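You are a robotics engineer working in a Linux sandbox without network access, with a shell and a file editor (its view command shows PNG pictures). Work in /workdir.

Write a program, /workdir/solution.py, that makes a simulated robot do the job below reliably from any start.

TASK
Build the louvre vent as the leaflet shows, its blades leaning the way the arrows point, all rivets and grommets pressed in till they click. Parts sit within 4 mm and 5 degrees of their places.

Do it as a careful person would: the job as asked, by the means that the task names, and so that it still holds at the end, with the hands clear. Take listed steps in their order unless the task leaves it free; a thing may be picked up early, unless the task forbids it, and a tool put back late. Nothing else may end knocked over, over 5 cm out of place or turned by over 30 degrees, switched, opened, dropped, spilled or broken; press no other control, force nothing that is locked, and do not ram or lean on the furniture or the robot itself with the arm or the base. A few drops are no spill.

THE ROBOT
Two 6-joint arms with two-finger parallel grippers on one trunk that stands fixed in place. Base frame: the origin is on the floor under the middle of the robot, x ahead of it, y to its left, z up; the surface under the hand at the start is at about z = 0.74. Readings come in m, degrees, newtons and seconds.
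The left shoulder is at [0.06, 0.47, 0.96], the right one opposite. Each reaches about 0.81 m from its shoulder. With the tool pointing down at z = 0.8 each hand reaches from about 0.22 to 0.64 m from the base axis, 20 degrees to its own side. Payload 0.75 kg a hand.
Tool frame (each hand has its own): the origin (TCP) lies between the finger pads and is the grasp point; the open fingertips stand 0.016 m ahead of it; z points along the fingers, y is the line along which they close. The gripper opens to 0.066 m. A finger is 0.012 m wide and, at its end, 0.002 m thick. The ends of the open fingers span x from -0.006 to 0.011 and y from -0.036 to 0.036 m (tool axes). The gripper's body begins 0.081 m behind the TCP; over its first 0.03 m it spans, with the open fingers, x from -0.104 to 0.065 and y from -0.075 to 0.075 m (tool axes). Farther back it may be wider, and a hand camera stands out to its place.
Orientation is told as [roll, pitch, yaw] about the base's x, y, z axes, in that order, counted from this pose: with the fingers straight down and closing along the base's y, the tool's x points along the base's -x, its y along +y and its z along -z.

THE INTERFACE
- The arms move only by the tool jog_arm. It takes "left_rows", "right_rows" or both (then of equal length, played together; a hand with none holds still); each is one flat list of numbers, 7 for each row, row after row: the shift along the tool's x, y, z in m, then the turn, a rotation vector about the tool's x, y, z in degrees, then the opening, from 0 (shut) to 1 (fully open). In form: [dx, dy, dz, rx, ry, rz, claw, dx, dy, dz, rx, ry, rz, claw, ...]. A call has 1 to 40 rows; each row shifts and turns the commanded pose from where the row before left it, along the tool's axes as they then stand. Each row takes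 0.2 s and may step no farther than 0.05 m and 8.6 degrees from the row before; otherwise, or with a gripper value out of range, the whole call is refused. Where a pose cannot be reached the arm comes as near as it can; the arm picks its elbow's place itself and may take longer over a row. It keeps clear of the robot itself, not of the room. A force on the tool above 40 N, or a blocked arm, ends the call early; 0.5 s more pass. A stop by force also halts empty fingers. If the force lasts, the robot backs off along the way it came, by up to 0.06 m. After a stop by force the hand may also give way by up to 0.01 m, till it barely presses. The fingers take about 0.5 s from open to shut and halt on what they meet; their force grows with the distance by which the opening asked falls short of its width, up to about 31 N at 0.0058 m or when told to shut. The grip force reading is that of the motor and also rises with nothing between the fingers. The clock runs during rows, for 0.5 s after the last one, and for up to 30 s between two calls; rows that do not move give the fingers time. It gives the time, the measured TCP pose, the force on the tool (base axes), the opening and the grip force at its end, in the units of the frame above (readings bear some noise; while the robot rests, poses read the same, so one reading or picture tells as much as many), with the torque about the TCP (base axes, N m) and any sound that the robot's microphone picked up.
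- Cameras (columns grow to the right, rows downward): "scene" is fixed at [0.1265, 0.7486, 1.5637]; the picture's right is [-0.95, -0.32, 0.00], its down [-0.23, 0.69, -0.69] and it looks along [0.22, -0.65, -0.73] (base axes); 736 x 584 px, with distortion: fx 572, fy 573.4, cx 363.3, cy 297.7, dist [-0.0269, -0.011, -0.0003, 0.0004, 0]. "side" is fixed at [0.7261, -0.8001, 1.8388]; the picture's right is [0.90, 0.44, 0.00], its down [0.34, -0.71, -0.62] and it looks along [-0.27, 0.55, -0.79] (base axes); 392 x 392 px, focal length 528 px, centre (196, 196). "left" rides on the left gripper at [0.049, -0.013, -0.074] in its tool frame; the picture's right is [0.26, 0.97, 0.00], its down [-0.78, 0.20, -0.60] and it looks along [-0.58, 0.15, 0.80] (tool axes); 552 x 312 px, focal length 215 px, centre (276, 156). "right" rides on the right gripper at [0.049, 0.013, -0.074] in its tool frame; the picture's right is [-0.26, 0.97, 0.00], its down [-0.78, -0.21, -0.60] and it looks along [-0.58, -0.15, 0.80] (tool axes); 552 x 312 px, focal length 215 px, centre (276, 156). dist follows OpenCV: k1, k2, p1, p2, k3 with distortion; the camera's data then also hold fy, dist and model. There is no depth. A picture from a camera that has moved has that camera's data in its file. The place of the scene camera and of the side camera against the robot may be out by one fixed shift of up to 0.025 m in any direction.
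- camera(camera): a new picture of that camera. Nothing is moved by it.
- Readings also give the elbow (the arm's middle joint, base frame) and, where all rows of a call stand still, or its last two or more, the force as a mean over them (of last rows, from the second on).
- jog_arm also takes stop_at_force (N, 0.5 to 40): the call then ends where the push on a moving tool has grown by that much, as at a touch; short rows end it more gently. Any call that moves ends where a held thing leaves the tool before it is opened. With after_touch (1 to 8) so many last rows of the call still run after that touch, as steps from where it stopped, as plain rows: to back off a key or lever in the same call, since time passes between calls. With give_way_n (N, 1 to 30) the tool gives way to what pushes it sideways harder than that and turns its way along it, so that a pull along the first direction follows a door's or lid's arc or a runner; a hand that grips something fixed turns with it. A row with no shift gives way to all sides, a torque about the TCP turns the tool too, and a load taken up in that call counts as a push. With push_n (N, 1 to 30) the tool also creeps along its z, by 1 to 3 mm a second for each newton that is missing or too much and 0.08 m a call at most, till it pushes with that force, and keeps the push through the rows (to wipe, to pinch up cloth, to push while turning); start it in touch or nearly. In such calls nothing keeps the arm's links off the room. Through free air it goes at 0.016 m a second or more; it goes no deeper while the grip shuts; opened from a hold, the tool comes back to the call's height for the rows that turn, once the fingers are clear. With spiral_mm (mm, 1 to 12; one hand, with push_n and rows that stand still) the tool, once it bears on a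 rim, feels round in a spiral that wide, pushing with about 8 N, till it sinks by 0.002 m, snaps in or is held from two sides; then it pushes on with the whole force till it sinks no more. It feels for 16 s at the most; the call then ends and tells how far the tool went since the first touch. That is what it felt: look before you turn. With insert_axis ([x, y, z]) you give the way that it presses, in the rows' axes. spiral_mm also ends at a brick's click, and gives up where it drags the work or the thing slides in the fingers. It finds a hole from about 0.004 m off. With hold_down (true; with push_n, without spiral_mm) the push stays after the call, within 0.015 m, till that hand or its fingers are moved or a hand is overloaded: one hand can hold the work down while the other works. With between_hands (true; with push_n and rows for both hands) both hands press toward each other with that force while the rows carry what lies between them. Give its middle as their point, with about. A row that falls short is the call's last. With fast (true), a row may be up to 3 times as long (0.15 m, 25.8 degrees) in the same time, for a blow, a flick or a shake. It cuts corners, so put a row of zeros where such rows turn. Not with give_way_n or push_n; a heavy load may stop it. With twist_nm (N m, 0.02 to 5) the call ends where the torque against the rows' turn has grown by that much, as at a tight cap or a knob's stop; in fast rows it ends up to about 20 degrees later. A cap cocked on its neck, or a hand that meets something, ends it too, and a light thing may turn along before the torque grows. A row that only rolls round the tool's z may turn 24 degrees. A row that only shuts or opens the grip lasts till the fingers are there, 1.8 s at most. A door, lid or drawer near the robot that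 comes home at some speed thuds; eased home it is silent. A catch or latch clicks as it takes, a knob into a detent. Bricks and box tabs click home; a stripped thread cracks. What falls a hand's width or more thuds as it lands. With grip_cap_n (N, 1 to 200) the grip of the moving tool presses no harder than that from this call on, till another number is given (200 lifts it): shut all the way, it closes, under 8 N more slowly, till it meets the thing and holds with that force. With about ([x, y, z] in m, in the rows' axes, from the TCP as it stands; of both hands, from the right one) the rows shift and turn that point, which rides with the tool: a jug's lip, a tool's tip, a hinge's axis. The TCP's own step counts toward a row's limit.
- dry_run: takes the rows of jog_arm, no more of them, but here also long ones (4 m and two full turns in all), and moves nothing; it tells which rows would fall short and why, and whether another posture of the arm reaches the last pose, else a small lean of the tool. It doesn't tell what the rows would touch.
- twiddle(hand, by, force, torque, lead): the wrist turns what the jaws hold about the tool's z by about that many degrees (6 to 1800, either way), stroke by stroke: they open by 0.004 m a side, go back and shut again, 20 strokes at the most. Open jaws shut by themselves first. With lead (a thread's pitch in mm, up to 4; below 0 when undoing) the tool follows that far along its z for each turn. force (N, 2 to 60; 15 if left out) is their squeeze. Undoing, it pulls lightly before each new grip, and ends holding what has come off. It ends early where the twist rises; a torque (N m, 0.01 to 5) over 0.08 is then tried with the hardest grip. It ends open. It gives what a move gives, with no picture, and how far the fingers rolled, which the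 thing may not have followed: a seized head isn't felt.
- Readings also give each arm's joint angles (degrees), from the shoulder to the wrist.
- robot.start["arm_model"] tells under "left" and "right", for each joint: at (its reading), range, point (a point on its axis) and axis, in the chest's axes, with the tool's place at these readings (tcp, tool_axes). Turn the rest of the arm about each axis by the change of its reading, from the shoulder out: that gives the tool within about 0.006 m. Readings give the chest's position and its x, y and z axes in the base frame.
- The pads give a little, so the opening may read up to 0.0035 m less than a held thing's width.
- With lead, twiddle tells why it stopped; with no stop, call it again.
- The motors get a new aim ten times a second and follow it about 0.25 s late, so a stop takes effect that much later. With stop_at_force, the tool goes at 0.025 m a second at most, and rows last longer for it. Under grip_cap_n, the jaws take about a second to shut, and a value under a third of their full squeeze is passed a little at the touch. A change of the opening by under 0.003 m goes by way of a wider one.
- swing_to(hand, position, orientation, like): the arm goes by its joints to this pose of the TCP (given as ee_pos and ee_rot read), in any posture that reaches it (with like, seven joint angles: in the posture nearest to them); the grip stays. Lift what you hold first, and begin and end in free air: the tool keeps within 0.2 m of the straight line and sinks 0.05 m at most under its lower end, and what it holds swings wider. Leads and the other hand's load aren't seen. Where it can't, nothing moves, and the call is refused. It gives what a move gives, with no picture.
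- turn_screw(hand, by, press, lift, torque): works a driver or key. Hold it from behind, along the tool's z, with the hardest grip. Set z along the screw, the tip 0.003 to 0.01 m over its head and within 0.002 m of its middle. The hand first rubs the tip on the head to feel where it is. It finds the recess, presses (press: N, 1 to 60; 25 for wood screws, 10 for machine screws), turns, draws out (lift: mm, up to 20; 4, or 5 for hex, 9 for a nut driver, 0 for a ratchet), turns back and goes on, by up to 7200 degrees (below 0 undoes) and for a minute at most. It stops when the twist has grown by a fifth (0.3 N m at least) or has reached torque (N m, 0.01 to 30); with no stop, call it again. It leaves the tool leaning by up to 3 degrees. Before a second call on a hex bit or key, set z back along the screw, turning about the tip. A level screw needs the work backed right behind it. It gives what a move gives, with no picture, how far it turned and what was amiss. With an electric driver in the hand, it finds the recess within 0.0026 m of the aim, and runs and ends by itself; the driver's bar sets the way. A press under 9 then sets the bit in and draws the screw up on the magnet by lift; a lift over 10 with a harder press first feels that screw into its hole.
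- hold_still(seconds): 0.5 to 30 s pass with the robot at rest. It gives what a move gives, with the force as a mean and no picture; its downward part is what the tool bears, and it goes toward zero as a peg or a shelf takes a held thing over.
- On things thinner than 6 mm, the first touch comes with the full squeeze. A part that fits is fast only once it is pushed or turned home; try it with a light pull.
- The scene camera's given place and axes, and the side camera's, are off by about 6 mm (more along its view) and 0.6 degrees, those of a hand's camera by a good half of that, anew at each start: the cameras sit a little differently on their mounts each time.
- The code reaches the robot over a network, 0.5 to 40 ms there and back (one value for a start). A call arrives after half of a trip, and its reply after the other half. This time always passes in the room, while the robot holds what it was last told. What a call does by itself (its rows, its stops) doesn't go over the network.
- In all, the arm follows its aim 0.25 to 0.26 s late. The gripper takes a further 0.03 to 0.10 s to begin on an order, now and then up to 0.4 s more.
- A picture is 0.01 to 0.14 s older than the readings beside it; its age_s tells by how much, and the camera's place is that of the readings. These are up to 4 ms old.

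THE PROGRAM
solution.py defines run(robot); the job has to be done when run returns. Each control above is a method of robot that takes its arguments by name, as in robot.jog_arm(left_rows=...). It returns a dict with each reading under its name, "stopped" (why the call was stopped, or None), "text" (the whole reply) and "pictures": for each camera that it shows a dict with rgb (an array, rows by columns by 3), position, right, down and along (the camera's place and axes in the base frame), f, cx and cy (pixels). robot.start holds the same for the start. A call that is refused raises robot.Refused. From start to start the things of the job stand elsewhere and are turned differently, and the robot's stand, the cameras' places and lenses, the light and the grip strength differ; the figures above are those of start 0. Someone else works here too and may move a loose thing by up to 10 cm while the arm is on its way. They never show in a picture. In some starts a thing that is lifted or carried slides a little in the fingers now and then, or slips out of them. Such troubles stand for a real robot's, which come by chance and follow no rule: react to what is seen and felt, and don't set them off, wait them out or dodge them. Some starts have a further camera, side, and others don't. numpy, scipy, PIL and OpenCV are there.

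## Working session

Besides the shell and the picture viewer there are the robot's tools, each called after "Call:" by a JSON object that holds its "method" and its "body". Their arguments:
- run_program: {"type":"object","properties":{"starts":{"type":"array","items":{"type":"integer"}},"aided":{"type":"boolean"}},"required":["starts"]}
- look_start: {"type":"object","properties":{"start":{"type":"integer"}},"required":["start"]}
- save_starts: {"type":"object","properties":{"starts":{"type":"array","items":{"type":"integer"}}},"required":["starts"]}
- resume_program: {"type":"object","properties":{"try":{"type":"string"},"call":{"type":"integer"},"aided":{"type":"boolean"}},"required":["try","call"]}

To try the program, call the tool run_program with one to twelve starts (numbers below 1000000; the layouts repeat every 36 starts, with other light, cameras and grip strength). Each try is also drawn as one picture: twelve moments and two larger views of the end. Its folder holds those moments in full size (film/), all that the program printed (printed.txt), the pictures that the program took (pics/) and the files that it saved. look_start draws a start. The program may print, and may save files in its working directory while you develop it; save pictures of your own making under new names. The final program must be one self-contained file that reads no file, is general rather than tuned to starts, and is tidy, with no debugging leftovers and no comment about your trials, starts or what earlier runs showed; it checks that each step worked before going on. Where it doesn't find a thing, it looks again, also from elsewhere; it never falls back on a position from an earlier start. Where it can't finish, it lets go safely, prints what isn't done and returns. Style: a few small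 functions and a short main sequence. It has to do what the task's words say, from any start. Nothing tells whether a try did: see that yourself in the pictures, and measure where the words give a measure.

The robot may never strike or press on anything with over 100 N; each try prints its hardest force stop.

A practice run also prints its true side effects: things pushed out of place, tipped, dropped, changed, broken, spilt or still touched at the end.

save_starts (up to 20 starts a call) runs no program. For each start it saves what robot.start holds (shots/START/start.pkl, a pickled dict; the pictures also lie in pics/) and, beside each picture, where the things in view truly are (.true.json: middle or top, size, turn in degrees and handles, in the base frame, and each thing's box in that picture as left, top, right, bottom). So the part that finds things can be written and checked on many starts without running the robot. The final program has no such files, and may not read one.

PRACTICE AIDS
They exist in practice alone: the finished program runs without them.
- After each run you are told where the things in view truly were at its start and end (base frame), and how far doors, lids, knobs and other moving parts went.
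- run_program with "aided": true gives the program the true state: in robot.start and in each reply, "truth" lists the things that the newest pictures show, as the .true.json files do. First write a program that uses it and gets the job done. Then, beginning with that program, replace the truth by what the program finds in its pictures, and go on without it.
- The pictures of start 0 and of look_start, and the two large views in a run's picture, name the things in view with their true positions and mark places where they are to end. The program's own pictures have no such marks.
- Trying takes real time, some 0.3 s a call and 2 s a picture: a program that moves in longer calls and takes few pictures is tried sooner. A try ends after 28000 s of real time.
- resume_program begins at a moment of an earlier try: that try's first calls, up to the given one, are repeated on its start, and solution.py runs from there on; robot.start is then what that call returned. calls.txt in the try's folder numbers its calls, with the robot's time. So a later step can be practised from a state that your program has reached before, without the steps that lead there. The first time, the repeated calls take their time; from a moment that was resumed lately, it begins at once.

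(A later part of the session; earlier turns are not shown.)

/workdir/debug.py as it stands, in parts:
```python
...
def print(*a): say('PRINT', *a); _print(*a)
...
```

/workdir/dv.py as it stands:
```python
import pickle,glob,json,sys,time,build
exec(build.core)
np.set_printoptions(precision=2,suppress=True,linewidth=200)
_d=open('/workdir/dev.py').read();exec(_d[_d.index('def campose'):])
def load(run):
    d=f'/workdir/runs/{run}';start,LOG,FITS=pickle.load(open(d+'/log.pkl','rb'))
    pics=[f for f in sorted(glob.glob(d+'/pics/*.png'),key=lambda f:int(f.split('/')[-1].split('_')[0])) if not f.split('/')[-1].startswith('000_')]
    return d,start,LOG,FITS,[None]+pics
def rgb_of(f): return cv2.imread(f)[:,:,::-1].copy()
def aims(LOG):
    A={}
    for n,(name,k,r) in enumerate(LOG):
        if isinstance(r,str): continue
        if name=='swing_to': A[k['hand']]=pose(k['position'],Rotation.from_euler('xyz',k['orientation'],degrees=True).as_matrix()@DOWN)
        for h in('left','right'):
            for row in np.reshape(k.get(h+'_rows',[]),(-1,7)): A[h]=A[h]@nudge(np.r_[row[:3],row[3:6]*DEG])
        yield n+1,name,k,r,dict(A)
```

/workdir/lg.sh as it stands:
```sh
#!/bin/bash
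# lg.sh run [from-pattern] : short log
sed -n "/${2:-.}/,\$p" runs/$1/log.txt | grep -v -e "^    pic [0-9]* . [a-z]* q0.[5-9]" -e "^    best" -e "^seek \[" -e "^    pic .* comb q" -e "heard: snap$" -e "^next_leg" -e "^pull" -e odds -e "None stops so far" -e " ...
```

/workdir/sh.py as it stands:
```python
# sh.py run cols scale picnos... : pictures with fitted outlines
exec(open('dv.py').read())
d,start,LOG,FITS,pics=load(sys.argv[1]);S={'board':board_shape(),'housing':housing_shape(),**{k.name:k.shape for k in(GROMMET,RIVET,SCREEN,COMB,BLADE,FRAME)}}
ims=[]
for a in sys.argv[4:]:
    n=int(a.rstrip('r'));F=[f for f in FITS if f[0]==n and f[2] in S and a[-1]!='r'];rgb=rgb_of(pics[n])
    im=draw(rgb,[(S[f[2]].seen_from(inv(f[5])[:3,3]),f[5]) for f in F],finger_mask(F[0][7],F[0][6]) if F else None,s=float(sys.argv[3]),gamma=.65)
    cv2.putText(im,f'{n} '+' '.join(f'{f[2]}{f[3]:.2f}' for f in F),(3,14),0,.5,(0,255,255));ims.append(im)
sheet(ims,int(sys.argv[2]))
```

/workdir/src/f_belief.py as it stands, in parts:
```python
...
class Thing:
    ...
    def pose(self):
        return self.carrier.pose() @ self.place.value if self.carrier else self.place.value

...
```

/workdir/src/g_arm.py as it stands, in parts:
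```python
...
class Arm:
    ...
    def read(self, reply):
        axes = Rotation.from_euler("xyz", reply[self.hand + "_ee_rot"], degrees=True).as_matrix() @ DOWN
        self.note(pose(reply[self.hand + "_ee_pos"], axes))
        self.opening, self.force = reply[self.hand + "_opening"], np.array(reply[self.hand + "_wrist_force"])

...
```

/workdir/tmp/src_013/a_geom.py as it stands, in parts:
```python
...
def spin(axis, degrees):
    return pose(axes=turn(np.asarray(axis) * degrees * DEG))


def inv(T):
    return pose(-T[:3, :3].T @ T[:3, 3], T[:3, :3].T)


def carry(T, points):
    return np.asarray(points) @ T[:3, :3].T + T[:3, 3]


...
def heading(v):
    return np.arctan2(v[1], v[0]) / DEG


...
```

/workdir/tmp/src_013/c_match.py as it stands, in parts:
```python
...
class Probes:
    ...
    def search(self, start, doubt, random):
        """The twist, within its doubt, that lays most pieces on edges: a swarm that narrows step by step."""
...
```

```bash
cd /workdir && cat > summ.py <<'E'
import re,sys,glob
run,kind=sys.argv[1],sys.argv[2]
for d in sorted(glob.glob(f'runs/{run}_start*'),key=lambda s:int(s.split('start')[-1])):
    out=[];cur=None
    for l in open(d+'/log.txt'):
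        if l.startswith('next_move'):
            cur=kind in l
            if cur and 'NO PLAN' not in l and (not out or out[-1][2:]): out.append('|'+re.search(r'(left|right)',l).group(1)[0])
        elif not cur or not out: continue
        elif l.startswith('take_hold') and 'board' not in l: out[-1]+='('+re.search(r'opening (\S+)',l).group(1)+')'
        elif l.startswith('  lined'): out[-1]+='*'
        elif l.startswith('thumb'): out[-1]+='T'
        elif 'heard' in l: out[-1]+='s' if 'snap' in l else 'P'
        elif l.startswith('TROUBLE'): out[-1]+='!'
        elif l.startswith('sits'):
            v=[float(x) for x in l[l.rindex('[')+1:l.rindex(']')].split()];out[-1]+=f" {'' if 'True' in l else 'F'}{v[0]:.0f},{v[2]:.0f}"
    print(d.split('start')[-1],' '.join(out))
E
for k in blade comb screen frame grommet rivet; do echo == $k; python3 summ.py 014 $k; done
```

```text
== blade
0 |r(1.2)* -0,0 |r(1.7)* -0,0 |r(1.3)* 0,-1 |r(1.2)************** 0,-2 |r(1.0)* 0,-0 |r(1.4)* 0,0
2 |r(1.3)* 0,-3 |r(1.2)* 0,-3 |r(1.1)* F0,-4T F1,-5! |l(0.0)!!!!
3 
6 |r(1.4)* 0,-1 |r(1.4)* 0,-1 |r(1.4)* 0,-0 |r(1.3)* 0,-1 |r(1.3)* -0,0 |r(2.3)**** F0,0T F0,0! |r(13.0)!!!!
8 |r(1.3)* -0,-1 |r(1.2)*****!************** |r(1.0)*** 0,-1 |r(1.4)* 0,-0 |r(0.8)! |r(13.0)!!!!
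13 |r(0.9)* -0,-1 |r(1.3)* 0,-2 |r(1.3)* 1,-1 |r(1.4)* -0,0 |r(1.6)* 0,-1 |r(1.5)* -0,-0
22 |r(1.3)* -0,0 |r(1.4)* -0,1 |r(1.3)* 0,1 |r(1.9)* -0,-0 |r(1.4)* 0,1 |r(1.1)*** 0,0
26 |r! |r(1.4)* 0,-0 |r(1.2)* 0,-0 |r(1.3)* 0,-0 |r(1.4)* -0,1 |r(1.1)* 0,1 |r(1.4)* -0,0
34 |r(1.4)* 0,-1 |r(1.1)* 0,0 |r(1.1)* -0,-0 |r(1.3)* 0,-2 |r(1.5)* 0,-0 |r(1.4)* -0,-0
47 
61 |r(1.1)* -0,0 |r(1.6)* -0,0 |r(1.1)* -0,0 |r(1.9)* 1,-2 |r(1.2)* 1,-1 |r(1.1)* -0,-1
66 |r(1.2)* -0,1 |r(1.5)* -0,1 |r(1.0)* -0,1 |r(1.2)* 0,-0 |r(1.5)* 0,-0 |r(1.0)* 0,0
== comb
0 |r(10.4)* -0,0 |l(10.3)* -0,1
2 |r(10.3)* 0,0 |l(10.4)* -0,0
3 
6 |r(10.3)* -0,1 |l(10.5)* 0,0
8 |r(10.4)* 0,-0 |r(10.3)* 0,1
13 |r(10.3)* -0,0 |r(10.5)* 0,1
22 |r(10.1)* -0,0 |l(10.0)* -0,0
26 |r(10.2)* -0,-0 |l(10.1)* -0,-0
34 |r(10.6)* -1,1 |r(10.5)* 0,1
47 
61 |r(10.1)* -1,-1 |l(10.0)* 0,-0
66 |r(10.1)* -0,-0 |l(10.1)* 0,1
== screen
0 |r(11.2)* -0,1
2 |r(10.7)* -0,0 |l(11.0)* -0,1
3 
6 |r(10.9)** 1,1
8 |r(10.9)** -1,0
13 |r(11.0)***!************** |r(22.0)! |r(11.1)** 0,-0
22 |r(22.3)! |r(10.7)* 0,1 |l(10.9)* 0,1
26 |r(11.0)* 0,1
34 |r(11.1)* -0,1
47 
61 |r(10.6)* -0,2
66 |r(10.7)* -1,1
== frame
0 |l(22.5)**************!* |l(22.5)* -0,0
2 
3 
6 
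8 
13 |l(22.6)****** 0,-0
22 |l(22.2)* -0,0
26 |l(22.4)! |l(22.4)**** 0,-0
34 |l(22.4)*** -0,-0
47 
61 |l(22.3)**************!* |l(22.8)**************!* |l(22.4)**************!* |l(22.6)**************!* |l(22.3)**************!*
66 |l(22.4)**** -0,-0
== grommet
0 |l(16.6)* -0,-0 |r(16.4)*s 0,0 |l(16.6)* 0,-0 |r(16.3)*s 0,0 |l(16.6)*s 0,0 |l(16.5)**s -0,0
2 |l(16.4)* -0,-1 |r(16.1)*s -0,0 |l(16.3)* 0,-1 |r(16.8)*s 0,0 |l(16.5)*Ts 0,0 |l(16.5)*Ts -0,0
3 
6 |r(16.2)*s -0,-0 |l(16.6)* -1,-0 |r(16.7)*s -0,0 |l(16.7)*s 0,0 |l(17.5)*Ts 0,0
8 |r(16.4)*sPTs -0,0 |r(16.2)***s 0,0 |l(16.4)*sPTs -0,-0 |l(16.4)*Ts 0,0
13 |r(16.3)*s -0,-0 |l(16.7)* -2,-1 |r(16.5)***s 0,0 |l(16.7)***Ts 0,0 |l(16.6)*s -0,0
22 |l(16.3)* 0,-1 |r(16.4)*s 0,0 |l(16.6)* 1,-1 |r(16.2)*s 0,0 |l(16.6)*s 0,0 |l(16.4)*s -0,0
26 |r(16.2)*s -0,-0 |l(16.5)* -0,-0 |r(16.7)**s 0,0 |l(16.6)*s 0,-0 |l(16.0)*sPTs -0,0
34 |r(16.5)*sPTs 0,1 |r(16.8)*s 0,0 |l(16.8)*sPTs 0,-0 |l(16.8)*s -0,0
47 
61 |r(16.9)*sPTs 0,-0 |l(16.5)* -0,-0 |r(16.6)*s 0,0 |l(16.5)*s 0,0 |l(16.7)*s 0,0
66 |r(16.4)*s -0,-0 |l(16.6)* -1,-0 |r(16.1)*s -0,0 |l(16.5)*s -0,0 |l(16.4)*s -0,0
== rivet
0 |l(13.5)* -1,-0 |l(13.4)** -1,0 |l(13.5)* -0,0 |l(13.4)* 0,0 |l(13.4)*s -1,-0 |l(13.4)*s 1,0 |l(13.2)*s 0,-0 |l(13.6)*s 1,0
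2 |l(13.5)* -0,0 |l(13.6)* -0,-0 |l(13.3)* -0,0 |l(13.7)* 0,0
3 |l(13.4)* 1,0 |l(13.6)* 0,0 |l(13.6)* -0,0 |l(13.2)* 1,-1 |l! |l! |l! |l! |l!
6 |l(13.9)* 0,0 |l(13.7)* -0,0 |l(13.5)* -0,0 |l
8 |l(13.1)* -0,-0 |l(13.5)* 0,0 |l(13.4)* 1,0 |l(13.2)* -0,0
13 |l(13.5)* -0,0 |l(21.5)* F0,0 |l(24.6)! |l(13.3)* -0,1 |l(13.0)* -1,0 |l(13.7)* -1,-0 |r(13.4)*s -1,-0 |r(13.5)*s -0,0 |l(13.9)*s -0,-1 |l(13.5)*s -0,-0
22 |l(13.4)* -1,-0 |l(13.3)* 0,0 |l(13.1)* -1,0 |l(13.3)* -1,0 |l(13.4)*s 0,-1 |l(13.6)*s -0,-0 |l(13.7)*s -0,-1 |l(13.5)*s -0,-0
26 |l(13.4)* -0,0 |l(13.7)* -0,0 |l(13.0)* 0,1 |l(13.6)**************!* |l(13.4)* -0,-0 |l(13.8)* 0,-0 |r(13.7)*Ts -0,-0 |l(13.3)*s -0,-0 |l(13.3)*s 1,-0 |l(13.5)*s -0,-0
34 |l(13.7)* -0,-0 |l(13.4)* -0,-0 |l(13.8)* 0,0!!!!!
47 |l(13.5)* -0,-1 |l(13.3)* 0,0 |l(13.7)* -0,-1 |l! |l! |l! |l! |l!
61 |l(13.2)* -0,0 |l(13.2)* -0,0 |l(13.4)* 0,0 |l(13.2)* -0,0
66 |l(24.3)! |l(13.7)* -0,-0 |l(13.3)* -0,-0 |l(13.2)* -1,0 |l(13.2)* -1,-0 |r(13.5)*s 1,-0 |l(13.7)*s 0,0 |l(13.8)*s -1,-0 |l(13.4)*s 1,0
```

```bash
cd /workdir && blk(){ ./lg.sh $1 | awk -v k="$2" -v n=$3 '/^next_move/{if($0~k)c++; else if(c>=n)c=99} c==n' | sed 's/lined \[[0-9]* t[0-9]*\]/L/; s/^ at //' ; }; blk 014_start0 blade 4 | head -30 | cut -c1-90; echo; blk 014_start8 blade 2 | head -16 | cut -c1-90; echo; blk 014_start6 blade 6 | head -14| cut -c1-90; echo;  blk 014_start61 blade 5 | cut -c1-90; declare -f blk > blk.sh
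```

```text
next_move [550 t943] blade right cost 4.0 lean 10>38 from [-158 -285.5 0] to [70.4 0.3 34.
take_hold [559 t962] True blade opening 1.2 err [-0.3 -0.4 0 0 0 -0.4]
 L [-0.5 -0.2 -0.1 -0.3 0.1 0]
31 lag 2.4 [1.6 1.3 2.4 0.2 -0.3 0] F [0 0 3]
25 lag 4.4 [0.3 2.7 5.6 0.1 -0.3 -0.2] F [-6 -6 3]
25 lag 3.7 [3.1 0.7 2 1.1 -0.1 -0.1] F [0 3 4]
 L [-0.2 0.2 0.7 0 -0.1 -0.1] aside [-0.4 0.3]
31 lag 1.4 [1.1 1.1 0.8 0.2 -0.2 0] F [1 3 5]
25 lag 3.8 [1.1 3.1 4.5 0.5 -0.4 0.1] F [-6 -7 3]
25 lag 3.9 [3.8 -2.5 -0.5 1.7 0.1 0.8] F [0 0 4]
 L [0.6 -0.7 -0.2 0.1 0.1 0.2] aside [0.1 -0.7]
31 lag 2.4 [1.5 1.5 2 0.5 -0.5 0] F [-1 0 3]
25 lag 4.6 [-0.1 2.7 5.5 0.2 -0.2 -0.2] F [-6 -8 2]
25 lag 2.9 [3.4 -0.5 -0.4 2.2 -0.3 0.9] F [-1 -2 4]
 L [0.8 0.7 0.9 0 -0.1 0.1] aside [0.5 0.7]
31 lag 3.4 [1.1 2.1 4.7 -0.1 -0.4 0.2] F [-3 -4 4]
31 lag 3.2 [1.7 2.3 3.1 -0.1 -0.6 0.2] F [-2 2 10]
 L [-0.7 -0.3 0.1 0.1 -0.1 0.1] aside [-1 -0.2]
32 lag 2.1 [1.2 1.7 2 0.6 -0.3 0.4] F [-6 -8 1]
26 lag 5.1 [0.4 2.2 6 0.5 -0.4 -0.2] F [-6 -9 2]
26 lag 3.7 [3.1 0.2 2.3 1.5 -0.2 0.3] F [-2 -1 5]
 L [1 -0.4 0 0 -0.1 -0.1] aside [0.9 -0.6]
30 lag 2.4 [1.4 0.5 2.4 0.1 -0.3 -0.5] F [-4 -6 3]
24 lag 5.3 [1.3 4.7 4.9 0.7 -0.3 -0.5] F [-6 -9 1]
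24 lag 4.1 [2.1 0.6 3.6 1 -0.2 -0.5] F [5 11 0]
 L [-0.6 -0.9 -0.6 -0.6 0 0] aside [-0.3 1.2]
31 lag 2.2 [1.5 0.2 2.2 0.1 -0.3 -0.2] F [0 -2 3]
25 lag 5.2 [0.5 2.5 5.5 0.8 -0.5 0] F [-6 -9 4]
25 lag 4.8 [2.6 2.2 4.3 1.1 -0.4 -0.3] F [-2 1 5]
 L [-0.6 -1.5 0.2 -0.2 0.1 0.1] aside [-0.6 -1.2]

next_move [471 t763] blade right cost 4.5 lean 0>36 from [-96 -285.5 0] to [-25 0 34.1] fi
take_hold [479 t782] True blade opening 1.2 err [-0.1 0.6 0.4 0 0.2 0.6]
 L [-0.4 -0.8 -0.3 -0.1 0 -0.1]
31 lag 2.0 [0.3 0.9 1.9 -0.3 -0.4 -0.2] F [-2 -2 3]
25 lag 3.2 [0.1 1.4 2.7 0.5 -0.2 0.4] F [-3 -4 3]
25 lag 2.9 [0.9 1.5 2 1 0.1 0.7] F [-4 -4 3]
 L [-1 0.1 -0.6 -0.1 0.1 0.2] aside [-0.4 0.3]
31 lag 1.7 [0.9 1.2 1 0.1 0 0.6] F [0 -1 2]
25 lag 2.5 [0.9 1 2.3 0.6 0.1 0.5] F [-3 -5 4]
19 lag 4.4 [0.9 0.9 3.1 1.3 -0.1 0.8] F [-5 -4 3]
19 lag 2.3 [2 -0.9 1.1 1 0.2 0.8] F [-3 -5 3]
13 lag 7.1 [0 1.5 5.3 1.4 -0.3 1.1] F [-7 -9 7]
13 lag 7.5 [0.3 1.5 5.6 1.4 -0.2 1.6] F [-9 -5 10]
 L [0.5 -1 -0.4 -0.2 0.2 0.1] aside [0.1 -0.7]
31 lag 2.4 [1 1.9 0.7 1 -0.1 1.3] F [2 1 2]
25 lag 2.3 [0.9 1.4 1.8 0.7 -0.2 0.5] F [-3 -5 2]

next_move [607 t1068] blade right cost 3.9 lean 10>38 from [-220 -285.5 0] to [23.4 0 34.3
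take_hold [616 t1089] True blade opening 2.3 err [-0.2 -0.2 -1.6 -0.1 0.1 -0.1]
 L [0.8 -0.4 -0.8 -0.1 -0.1 -0.1]
31 lag 1.2 [0.8 -1.5 -0.2 -0.4 -0.3 -0.1] F [-1 -1 2]
25 lag 3.7 [2 3.1 2.1 0 -0.5 0.7] F [-4 -5 1]
25 lag 2.6 [1.3 2.7 0.5 -0.1 -0.4 0.5] F [2 8 4]
19 lag 3.9 [-0.5 4.3 3.9 -0.1 -0.4 0.6] F [-2 -2 4]
19 lag 3.8 [0.3 4.5 2 -0.6 -0.6 0.3] F [3 8 5]
 L [-0.9 0.7 -0.7 0 0.1 -0.1] aside [-0.4 0.3]
31 lag 0.6 [1.2 -0.7 -1.3 -0.6 0 -0.3] F [0 1 2]
25 lag 1.6 [0.1 -1.8 -0.1 -0.9 0 -0.6] F [-2 -2 2]
19 lag 4.2 [-0.3 -1 0.9 -1.7 0.1 -1.3] F [-1 1 2]
19 lag 4.3 [2.1 -5.6 -2.9 -2.7 0 -2] F [4 6 0]
 L [-0.2 -0.4 -0.8 -0.3 0 0.3] aside [0.1 -0.7]

next_move [542 t930] blade right cost 3.9 lean 10>38 from [-189 -285.5 0] to [45.7 -0.3 34
take_hold [553 t953] True blade opening 1.2 err [0 0.4 -0.1 -0.1 0 0]
 L [0.9 0.1 0.5 0.1 -0.4 -0.1]
31 lag 1.9 [-0.3 0.8 1.9 0.2 -0.3 0] F [-2 -1 2]
25 lag 1.4 [0.3 1.4 1.4 -0.1 -0.1 0.1] F [-5 -7 0]
19 lag 1.3 [0.6 1.1 1.2 -0.1 0 0] F [-5 -6 1]
13 lag 1.3 [0.2 1.2 1.4 -0.1 -0.1 0.2] F [-4 -5 1]
sits [581 t990] True blade [0.6 0 -0.9 0 -0.4 0.3]
```

```bash
cd /workdir && cat > tr.py <<'E'
# tr.py run a b : truth of blades near the housing, in the combs' frame, at each picture between calls a and b
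exec(open('dv.py').read())
run,a,b=sys.argv[1],int(sys.argv[2]),int(sys.argv[3]);name=sys.argv[4] if len(sys.argv)>4 else 'blade'
d,start,LOG,FITS,pics=load(run);last=set();p=0;C=None
for n,(nm,k,r) in enumerate(LOG,1):
    if nm!='camera' or isinstance(r,str): continue
    p+=1;T=r['truth'];c=sorted([t['centre'] for t in T if 'comb' in t['name']],key=lambda v:v[1])
    if len(c)==2: c=np.array(c);C=pose([*c.mean(0)[:2],.752])@spin(Z,heading(c[1]-c[0])-90)
    if a<=n<=b and C is not None:
        now=[(tuple((carry(inv(C),t['centre'])*1e3).round(1).tolist()),t['yaw'],t['tilt']) for t in T if name in t['name']]
        new=[x for x in now if not any(np.abs(np.subtract(x[0],y[0])).max()<.9 and x[1:]==y[1:] for y in last)]
        if new: print(n,'pic',p,k['camera'][0],*new)
        last=now+[y for y in last if len(now)<6 and abs(y[0][2]-52)<1]
E
python3 tr.py 014_start0 560 620 | cut -c1-150| head -24; echo; python3 tr.py 014_start61 555 680 | cut -c1-150 | head -24; ./lg.sh 014_start0 "next_move .550" | grep -B7 -m1 sits
```

```text
563 pic 180 l ((0.0, -86.5, 37.0), -89.0, 0) ((-0.0, 86.5, 37.0), -89.0, 0) ((-221.5, -284.7, 23.0), -89.0, 5) ((-190.5, -285.2, 23.0), -89.0, 5) ((38
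566 pic 182 l ((36.5, 1.9, 90.0), -89.0, 37)
570 pic 184 l ((37.6, 2.8, 81.0), -89.0, 37)
571 pic 185 r ((37.6, 2.8, 80.0), -89.0, 37)
573 pic 186 l ((-221.5, -284.7, 23.0), -89.0, 4) ((-190.5, -285.2, 23.0), -89.0, 4) ((40.6, 4.8, 79.0), -89.0, 37)
576 pic 188 l ((-220.3, -286.0, 23.0), -89.0, 4) ((-189.3, -286.3, 23.0), -89.0, 4) ((43.0, 3.0, 76.0), -89.0, 37)
577 pic 189 r ((43.0, 3.0, 75.0), -89.0, 38)
583 pic 190 l ((-219.3, -286.0, 23.0), -89.0, 4) ((-188.3, -286.3, 23.0), -89.0, 4) ((37.0, 2.1, 83.0), -87.0, 36)
584 pic 191 r ((37.0, 2.1, 84.0), -87.0, 36)
588 pic 192 l ((38.0, 4.1, 78.0), -88.0, 37)
591 pic 194 l ((-221.5, -284.7, 23.0), -89.0, 4) ((-190.5, -285.2, 23.0), -89.0, 4) ((41.6, 5.8, 77.0), -88.0, 37)
594 pic 196 l ((44.5, 0.7, 72.0), -87.0, 37)
595 pic 197 r ((44.5, 0.7, 72.0), -87.0, 38)
598 pic 198 l ((36.6, 4.9, 85.0), -86.0, 36)
603 pic 200 l ((38.6, 2.8, 79.0), -88.0, 37)
604 pic 201 r ((38.6, 2.8, 79.0), -89.0, 37)
606 pic 202 l ((40.6, 4.8, 78.0), -89.0, 37)
609 pic 204 l ((44.5, 1.7, 72.0), -86.0, 38)
613 pic 206 l ((36.6, 4.9, 85.0), -87.0, 36)
614 pic 207 r ((36.6, 5.9, 88.0), -86.0, 36)
618 pic 208 l ((38.6, 3.8, 81.0), -88.0, 37)

557 pic 182 l ((0.0, -85.0, 37.0), -90.0, 0) ((0.0, 85.0, 37.0), -90.0, 0) ((-221.0, -284.0, 23.0), -90.0, 0) ((11.0, 1.0, 106.0), -91.0, 37) ((57.0, 
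561 pic 184 l ((12.0, -2.0, 88.0), -91.0, 37)
567 pic 186 l ((11.0, -1.0, 80.0), -91.0, 37)
568 pic 187 r ((11.0, -1.0, 79.0), -91.0, 37)
570 pic 188 l ((16.0, -1.0, 74.0), -91.0, 37)
571 pic 189 r ((-40.0, -1.0, 52.0), -90.0, 38)
573 pic 190 l ((-218.8, -285.3, 23.0), -90.0, 0) ((20.5, -0.9, 69.0), -91.0, 37)
576 pic 192 l ((23.5, -0.9, 65.0), -91.0, 37)
581 pic 194 l ((33.5, -0.8, 52.0), -90.0, 38) ((-38.5, -1.2, 52.0), -90.0, 38)
596 pic 197 l ((-12.5, 1.9, 108.0), -91.0, 37)
599 pic 199 l ((-12.5, 0.9, 88.0), -91.0, 37)
603 pic 201 l ((-12.5, -0.1, 79.0), -91.0, 37)
606 pic 203 l ((-8.5, 0.9, 75.0), -91.0, 37) ((32.5, -0.8, 52.0), -90.0, 38) ((-39.5, -1.2, 52.0), -90.0, 38)
609 pic 205 l ((-4.5, 1.0, 72.0), -91.0, 37) ((33.5, -0.8, 52.0), -90.0, 38) ((-38.5, -1.2, 52.0), -90.0, 38)
612 pic 207 l ((-4.5, -1.0, 69.0), -91.0, 37) ((32.5, -0.8, 52.0), -90.0, 38) ((56.5, 1.3, 52.0), -90.0, 38) ((-63.5, 0.6, 52.0), -90.0, 38) ((-39.5, 
615 pic 209 l ((-1.5, 1.0, 66.0), -91.0, 37)
620 pic 211 l ((9.5, 1.1, 52.0), -90.0, 38) ((33.5, -1.8, 52.0), -90.0, 38) ((57.5, 0.3, 52.0), -90.0, 38) ((-62.5, 0.6, 52.0), -90.0, 38) ((-38.5, -1
642 pic 218 r ((8.5, 1.0, 52.0), -90.0, 38) ((32.5, -0.8, 52.0), -90.0, 38) ((56.5, 1.3, 52.0), -90.0, 38) ((-63.5, 0.6, 52.0), -90.0, 38) ((-39.5, -0
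671 pic 230 r ((8.0, 1.1, 52.0), -91.0, 38) ((32.0, -0.6, 52.0), -91.0, 38) ((56.0, 1.7, 52.0), -91.0, 38) ((-64.0, 0.2, 52.0), -91.0, 38) ((-40.0, -0
672 pic 231 l ((-15.0, -0.2, 52.0), -91.0, 38)
674 pic 232 r ((9.0, 1.1, 52.0), -91.0, 38) ((57.0, 1.7, 52.0), -91.0, 38) ((-63.0, 0.3, 52.0), -91.0, 38) ((-15.0, -1.2, 52.0), -91.0, 38)
677 pic 234 r ((33.0, -0.6, 52.0), -91.0, 38) ((-39.0, -0.5, 52.0), -91.0, 38) ((-15.0, -0.2, 52.0), -91.0, 38)
```

```bash
cd /workdir && cat > t.py <<'E'
exec(open('dv.py').read())
for s in (0,2,6,8,13,22,26,34,61,66):
    d,start,LOG,FITS,pics=load(f'014_start{s}');p=0;out=[];prev=None;C=None
    for n,(nm,k,r) in enumerate(LOG,1):
        if nm!='camera' or isinstance(r,str): continue
        p+=1;T=r['truth'];c=sorted([t['centre'] for t in T if 'comb' in t['name']],key=lambda v:v[1])
        if len(c)==2: c=np.array(c);C=pose([*c.mean(0)[:2],.752])@spin(Z,heading(c[1]-c[0])-90)
        F={f[2]:f for f in FITS if f[0]==p}
        if 'blade' in F and 'housing' in F:
            e=carry(inv(F['housing'][5])@F['blade'][5],[0,0,.02315])*1e3
            if 83<e[2]<95:
                b=min([carry(inv(C),t['centre'])*1e3 for t in T if 'blade' in t['name']],key=lambda v:np.linalg.norm(v-e))
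                if prev is None or abs(e[0]-prev)>10: out.append((b-e).round(1))
                prev=e[0]
    print(s,*[str(o).replace('  ',' ') for o in out])
E
python3 t.py
```

```text
0 [-0.6 -1.3 -0.7] [-0.3 -0.7 -0.5] [-0.4 -0.2 -0.3] [-0.9 0.7 1. ] [-1.4 -1.4 -0.1] [-2.2 -1.6 0.6]
2 [-1.3 0.4 0.4] [-1.5 -1.2 -0.1] [-0.9 -1.5 0.4]
6 [-0. -0.4 -0. ] [-1.6 -0.2 0.3] [-1.3 -1.  0. ] [-0.9 -0.7 0.4] [-1.7 -1.5 -0.9] [-1.4 -2.9 0.8]
8 [ 0.2 -1.7 -4.3] [ 0. -0.5 -1.5] [-0.3 -3.3 -1. ]
13 [ 0.1 -0.7 -0.4] [-0.1 -0.1 -0.2] [-1.4 0.  1. ] [-1.3 -0.4 0.4] [-0.1 -1.1 0.2] [-2.1 -1.5 0.1]
22 [-0.4 1. -1.1] [-0.1 -0.1 0.9] [ 0.1 -1.  0.4] [-0.2 -1.2 0.5] [0.4 0.8 0.3] [-0.3 1.7 0.4]
26 [-0.2 -0.1 0.1] [-0.6 0.1 -0.6] [-0.5 -0.9 -0.1] [-0.4 -1.  1.2] [-0.5 -0.8 -1.3] [-0.3 -1.2 -1.7]
34 [ 0.2 0.8 -1.2] [-0. -0.3 -0.8] [-0.6 0.2 -1.2] [-0.7 1.8 0. ] [ 0.1 0.3 -1.4] [-1.2 -0.7 0.3]
61 [-0.1 -1.1 -1.5] [-0.1 -1.6 -0.8] [ 0.4 -0.6 0.8] [ 0. -0.8 0.1] [-1.3 -1.7 1.1] [-1.6 -0.9 0.7]
66 [ 0.8 -1.3 -1.1] [ 0.5 -2.8 -1.6] [ 0.5 -1.3 -1. ] [ 0.8 -0.8 0.4] [ 0. -1.5 -0.8] [-0.3 -1.7 0.3]
```

```bash
cd /workdir && export OMP_NUM_THREADS=1 OPENBLAS_NUM_THREADS=1; sed -i "s/if new: print(n,'pic',p,k\['camera'\]\[0\],\*new)/new=[x for x in new if x[0][2]>40 and x[0][2]!=52]\n        if new: print(n,'pic',p,k['camera'][0],*[str(x).replace('.0','') for x in new])/" tr.py; python3 tr.py 014_start8 480 617 | cut -c1-80| awk 'NR%2==0' | head -18; echo; python3 tr.py 014_start6 617 704 | cut -c1-80 | awk 'NR%2==0'| tail -12; python3 sh.py 014_start8 2 1.5 169 177 193 213
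```

```text
486 pic 145 l ((-58.5, 1.7, 86), -89, 36)
494 pic 147 l ((-57.5, 0.7, 78), -90, 37)
498 pic 150 r ((-53.5, 1.7, 75), -88, 36)
504 pic 153 l ((-58.5, -0.3, 85), -88, 36)
512 pic 155 l ((-57.5, 0.7, 77), -89, 36)
516 pic 158 r ((-52.5, 0.7, 74), -88, 36)
521 pic 161 l ((-48, -0.6, 68), -86, 37)
528 pic 166 r ((-47, 1.5, 67), -84, 38)
534 pic 168 r ((-58, -1.2, 83), -86, 37)
540 pic 171 l ((-53, -0.1, 73), -88, 37)
546 pic 175 l ((-48, -1.1, 68), -86, 37)
552 pic 179 l ((-47, 0.5, 67), -84, 37)
563 pic 183 l ((-56, 0.8, 78), -86, 37)
566 pic 185 l ((-55, -1.1, 76), -87, 37)
572 pic 189 l ((-49, 2.9, 70), -86, 37)
576 pic 192 r ((-48, 2.9, 68), -86, 37)
579 pic 194 r ((-46, 3.5, 67), -85, 39)
592 pic 199 l ((-57, -0.7, 77), -85, 38)

637 pic 218 l ((-3.5, -0, 73), -91, 38)
647 pic 222 l ((-12, -4.5, 85), -93, 36)
652 pic 225 r ((-10, -3.5, 77), -91, 37)
655 pic 227 r ((-7, -5.5, 74), -92, 38)
660 pic 230 l ((-2, -9.5, 68), -96, 39)
666 pic 233 r ((-12, -4.5, 89), -93, 36)
671 pic 235 r ((-11, -8.5, 79), -94, 37)
676 pic 238 l ((-13, -6.5, 88), -92, 38)
681 pic 240 l ((-11, -4.5, 78), -92, 37)
687 pic 244 l ((-3, -4.5, 72), -93, 38)
690 pic 246 l ((0, -5, 68), -95, 39)
694 pic 249 r ((2, -9, 65), -97, 41)
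```

View /workdir/tmp/a.png

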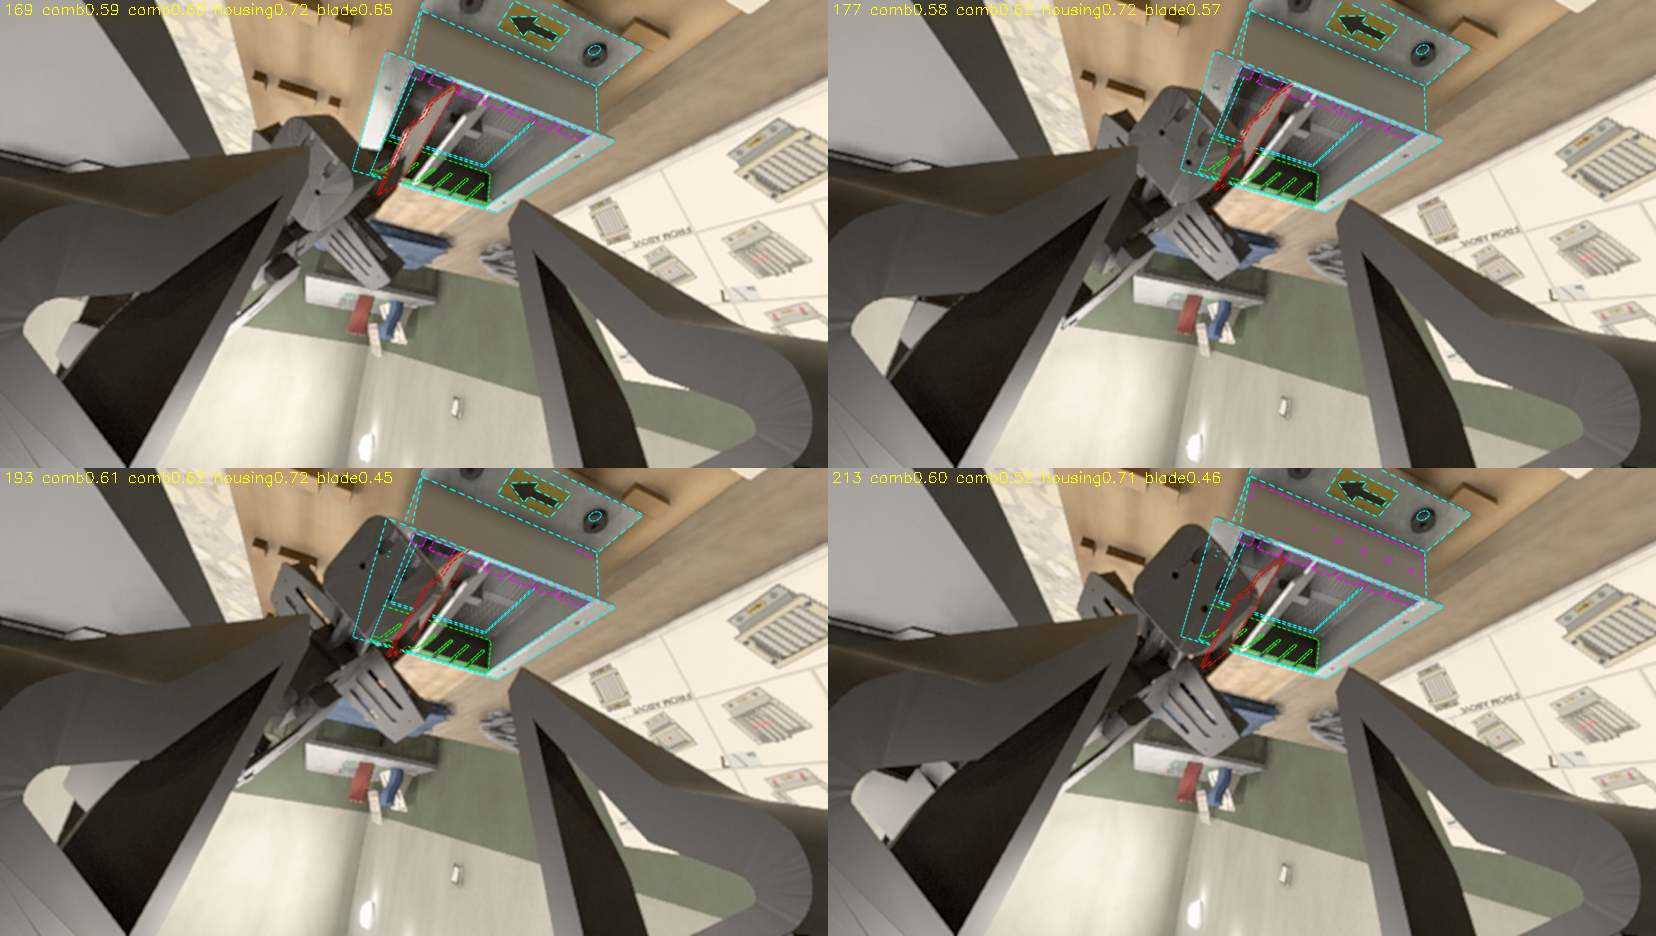

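```bash
cd /workdir; wc -l src/*.py; cat src/a_geom.py src/c_match.py
```

```text
   77 src/a_geom.py
  175 src/c_match.py
   84 src/d_kin.py
  134 src/e_shapes.py
  170 src/f_belief.py
  163 src/g_arm.py
  118 src/h_cell.py
  156 src/i_find.py
  350 src/j_hold.py
   95 src/k_main.py
 1522 total
import itertools
from collections import namedtuple

import cv2
import numpy as np
from scipy.spatial.transform import Rotation

MM = 1e-3
DEG = np.pi / 180
X, Y, Z = np.eye(3)
SIGNS = list(itertools.product((-1, 1), repeat=2))


# ---------------------------------------------------------------- poses

def unit(v):
    return np.asarray(v, float) / np.linalg.norm(v)


def turn(vector):
    return Rotation.from_rotvec(vector).as_matrix()


def pose(place=(0, 0, 0), axes=np.eye(3)):
    T = np.eye(4)
    T[:3, :3], T[:3, 3] = axes, place
    return T


def shift(x=0.0, y=0.0, z=0.0):
    return pose((x, y, z))


def spin(axis, degrees):
    return pose(axes=turn(np.asarray(axis) * degrees * DEG))


def inv(T):
    return pose(-T[:3, :3].T @ T[:3, 3], T[:3, :3].T)


def carry(T, points):
    return np.asarray(points) @ T[:3, :3].T + T[:3, 3]


def nudge(twist):
    """The pose made of a shift and a rotation vector."""
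    return pose(twist[:3], turn(twist[3:]))


def gap(A, B):
    """The shift and rotation vector that lead from pose A to pose B, in A's axes."""
    D = inv(A) @ B
    return np.r_[D[:3, 3], Rotation.from_matrix(D[:3, :3]).as_rotvec()]


def adjoint(T):
    """Takes a small twist from the frame T into the frame that T is given in."""
    R = T[:3, :3]
    return np.block([[R, np.cross(T[:3, 3], R.T).T], [np.zeros((3, 3)), R]])


def moved_doubt(T, doubt):
    return adjoint(T) @ doubt @ adjoint(T).T


def doubt_of(mm, degrees):
    """A pose's covariance from its spreads along and about the axes."""
    return np.diag(np.r_[np.ones(3) * mm * MM, np.ones(3) * degrees * DEG] ** 2)


def heading(v):
    return np.arctan2(v[1], v[0]) / DEG


def wrap(degrees, period=360):
    return (degrees + period / 2) % period - period / 2


# ---------------------------------------------------------------- matching outlines to pictures

FOCAL, CENTRE, SIZE = 215.3, np.array([275.5, 155.5]), (552, 312)


def project(points):
    return FOCAL * points[..., :2] / np.maximum(points[..., 2:], 1e-3) + CENTRE


class Shape:
    """A rigid thing: the short straight pieces of its edges, and boxes that hide what is behind them."""

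    def __init__(self):
        self.edges, self.boxes = np.zeros((0, 2, 3)), np.zeros((0, 2, 3))

    def path(self, points, closed=False, piece=8):
        points = np.array(points, float)
        for a, b in zip(points, np.roll(points, -1, 0) if closed else points[1:]):
            cuts = np.linspace(a, b, int(np.linalg.norm(b - a) / piece) + 2) * MM
            self.edges = np.r_[self.edges, np.stack([cuts[:-1], cuts[1:]], 1)]
        return self

    def rect(self, xs, ys, z):
        return self.path([(xs[i], ys[j], z) for i, j in ((0, 0), (0, 1), (1, 1), (1, 0))], closed=True)

    def ring(self, x, y, z, radius):
        angles = np.arange(10) * np.pi / 5
        return self.path([(x + 1.04 * radius * np.cos(a), y + 1.04 * radius * np.sin(a), z) for a in angles], closed=True)

    def solid(self, xs, ys, zs):
        self.boxes = np.r_[self.boxes, [np.sort([xs, ys, zs]).T * MM]]
        return self

    def block(self, xs, ys, zs):
        for x, y in itertools.product(xs, ys):
            self.path([(x, y, zs[0]), (x, y, zs[1])])
        return self.rect(xs, ys, zs[0]).rect(xs, ys, zs[1]).solid(xs, ys, zs)

    def seen_from(self, eye):
        return self

    def surface(self):
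        """Points along the edges of the shape's boxes."""
        shares = [share for share in itertools.product(np.linspace(0, 1, 5), repeat=3) if np.isin(share, (0, 1)).sum() > 1]
        return np.concatenate([low + np.array(shares) * (high - low) for low, high in self.boxes])

    def distance(self, points):
        """How far the nearest of these points lies from the shape's boxes."""
        outside = np.maximum(self.boxes[:, 0] - points[:, None], points[:, None] - self.boxes[:, 1])
        return (np.linalg.norm(np.maximum(outside, 0), axis=2) + np.minimum(outside.max(2), 0)).min()

    def hides(self, T, points):
        """Which camera-frame points lie behind this shape at the camera-frame pose T."""
        if not len(self.boxes) or not len(points):
            return np.zeros(len(points), bool)
        eye = inv(T)[:3, 3]
        rays = (carry(inv(T), points) - eye + 1e-12)[:, None]
        a, b = (self.boxes[:, 0] + 1e-4 - eye) / rays, (self.boxes[:, 1] - 1e-4 - eye) / rays
        enter, leave = np.minimum(a, b).max(2), np.maximum(a, b).min(2)
        return ((enter < leave) & (leave > 0) & (enter < 0.992)).any(1)


def in_sight(shape, T, others):
    """What shows of a shape at the camera-frame pose T, with other shapes at their poses round it."""
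    outline, seen = shape.seen_from(inv(T)[:3, 3]), Shape()
    middles = carry(T, outline.edges.mean(1))
    keep = np.flatnonzero((np.abs(project(middles) - CENTRE) < CENTRE + 50).all(1))
    for other, place in others:
        keep = keep[~other.hides(place, middles[keep])]
    seen.edges, seen.boxes = outline.edges[keep], outline.boxes
    return seen


class Probes:
    """Edge evidence in a picture, sampled across each visible piece of a shape."""

    def __init__(self, image, blocked, shape, T, reach):
        ends = carry(T, shape.edges)
        middle = ends.mean(1)
        pixel, along = project(middle), np.diff(project(ends), axis=1)[:, 0]
        length = np.linalg.norm(along, axis=1)
        keep = np.flatnonzero((ends[..., 2].min(1) > 0.015) & (length > 1.5) & (pixel > 1).all(1) & (pixel < np.subtract(SIZE, 2)).all(1))
        keep = keep[~blocked[tuple(pixel[keep].round().astype(int).T[::-1])]]
        keep = keep[~shape.hides(T, middle[keep])]
        self.index, self.reach, self.count = keep, reach, len(keep)
        if not self.count:
            return
        self.pixel, middle, along, length = pixel[keep], middle[keep], along[keep], length[keep]
        self.normal = along[:, ::-1] * [1, -1] / length[:, None]
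        self.weight = np.minimum(1, length / 10)
        slope = FOCAL / middle[:, 2:] * np.c_[self.normal, -(self.normal * middle[:, :2]).sum(1) / middle[:, 2]] @ T[:3, :3]
        self.jacobian = np.c_[slope, np.cross(shape.edges[keep].mean(1), slope)]
        self.evidence = self.sample(image, blocked, along)

    def sample(self, image, blocked, along):
        """Log odds of an edge at each half pixel across each piece."""
        across = np.arange(-2 * self.reach - 1, 2 * self.reach + 2) / 2
        grid = (self.pixel[:, None, None] + np.linspace(-0.4, 0.4, 5)[:, None, None] * along[:, None, None]
                + across[:, None] * self.normal[:, None, None]).astype(np.float32).reshape(-1, len(across), 2)
        strips = cv2.remap(image, grid, None, cv2.INTER_CUBIC, borderMode=cv2.BORDER_REPLICATE).reshape(self.count, 5, -1, 3).mean(1)
        unseen = cv2.remap(blocked.view(np.uint8), grid[2::5], None, cv2.INTER_NEAREST, borderValue=1)[:, 1:-1] > 0
        strength = np.linalg.norm(strips[:, 2:] - strips[:, :-2], axis=2)
        nearby = cv2.dilate(strength, np.ones((1, 5)))
        odds = np.minimum(strength / 0.03, 6) ** 1.5 * (strength / (nearby + 1e-6)) ** 4
        return np.where(unseen, 0, np.log((0.3 + odds) / (0.6 + cv2.blur(odds, (41, 1), borderType=cv2.BORDER_REFLECT))))

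    def score(self, twists, table):
        spot = np.clip(2 * (twists @ self.jacobian.T + self.reach) + 0.5, 0, 4 * self.reach).astype(int)
        return table[np.arange(self.count), spot] @ self.weight

    def search(self, start, doubt, random):
        """The twist, within its doubt, that lays most pieces on edges: a swarm that narrows step by step."""
        root, stiffness = np.linalg.cholesky(doubt), np.linalg.inv(doubt)
        sight = (self.jacobian.T * self.weight) @ self.jacobian / self.weight.sum()
        swarm, blur = start + random.standard_normal((2500, 6)) @ root.T, self.reach / 5
        while True:
            width = 2 * int(blur) + 1
            table = cv2.GaussianBlur(cv2.dilate(self.evidence, np.ones((1, width))), (0, 0), blur + 0.3, sigmaY=1e-3)
            merit = 0.3 * self.score(swarm, table) - 0.5 * ((swarm - start) @ stiffness * (swarm - start)).sum(1)
            best = swarm[np.argsort(-merit)[:50]]
            if blur < 0.5:
                return best[0]
            step = np.linalg.cholesky(np.linalg.inv(4 * stiffness + 3 * sight / blur ** 2))
            swarm, blur = np.r_[best, np.repeat(best, 14, 0) + random.standard_normal((700, 6)) @ step.T], blur * 0.72

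    def nearest_edges(self):
        """For each piece, the offset of the edge next to it and how far to trust it."""
        across = np.arange(-2 * self.reach, 2 * self.reach + 1) / 2
        belief = np.exp(self.evidence - 0.5 * (across / 1.0) ** 2) * (self.evidence > 0)
        peak = across[belief.argmax(1)]
        belief = belief * (np.abs(across - peak[:, None]) < 1.1)
        total = belief.sum(1)
        return belief @ across / (total + 1e-9), self.weight * total / (total + 2)


def match(image, blocked, shape, prior, doubt):
    """Fits a shape's camera-frame pose. Gives the pose, its doubt and the share of edges that were found."""
    T, left, random = prior, doubt + doubt_of(0.01, 0.01), np.random.default_rng(0)
    doubt = left
    for round_ in range(5):
        probes = Probes(image, blocked, shape, T, 4)
        if probes.count < 8:
            return prior, doubt, 0.0
        if round_ < 2:
            spread = np.sqrt(np.percentile((probes.jacobian @ left * probes.jacobian).sum(1), 70))
            probes = Probes(image, blocked, shape, T, int(np.clip(3 * spread + 2, 4, 45)))
            T, left = T @ nudge(probes.search(np.zeros(6), left, random)), left / 9 + doubt_of(0.2, 0.05)
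            continue
        offset, trust = probes.nearest_edges()
        weighted, stiffness = probes.jacobian.T * trust, np.linalg.inv(doubt)
        left = np.linalg.inv(stiffness + weighted @ probes.jacobian)
        T = T @ nudge(left @ (weighted @ offset + stiffness @ gap(T, prior)))
    return T, left, trust.sum() / (probes.weight.sum() + 1.5 + len(shape.edges) / 200)


def edge_image(rgb):
    """Log brightness and two colour ratios, in which edges weigh alike under any light."""
    red, green, blue = np.log(cv2.GaussianBlur(rgb.astype(np.float32), (0, 0), 0.6) + 14).transpose(2, 0, 1)
    return np.dstack([(red + green + blue) / 3, 1.4 * (red - blue), 1.4 * (green - (red + blue) / 2)])


def sweep(image, blocked, shape, poses):
    """Scores many camera-frame poses by how well the shape's edges run along those of the picture."""
    slope = cv2.Sobel(image, -1, 1, 0) + 1j * cv2.Sobel(image, -1, 0, 1)
    field = np.where(blocked, 0, (slope ** 2).sum(2) / ((np.abs(slope) ** 2).sum(2) + 0.3 ** 2))
    field = np.pad(cv2.GaussianBlur(field.real, (0, 0), 2) + 1j * cv2.GaussianBlur(field.imag, (0, 0), 2), 1)
    edges, scores = shape.edges[::len(shape.edges) // 150 + 1].astype(np.float32), []
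    for batch in np.array_split(poses.astype(np.float32), len(poses) // 2000 + 1):
        ends = project((edges.reshape(-1, 3) @ batch[:, :3, :3].transpose(0, 2, 1) + batch[:, None, :3, 3]).reshape(len(batch), -1, 2, 3))
        column, row = np.clip(ends.mean(2) + 1.5, 0, np.add(SIZE, 1)).astype(int).transpose(2, 0, 1)
        along = (ends[:, :, 1] - ends[:, :, 0]) @ [1, -1j] + 1e-9
        scores.append(-(field[row, column] * (along / np.abs(along)) ** 2).real.mean(1))
    return np.concatenate(scores)
```

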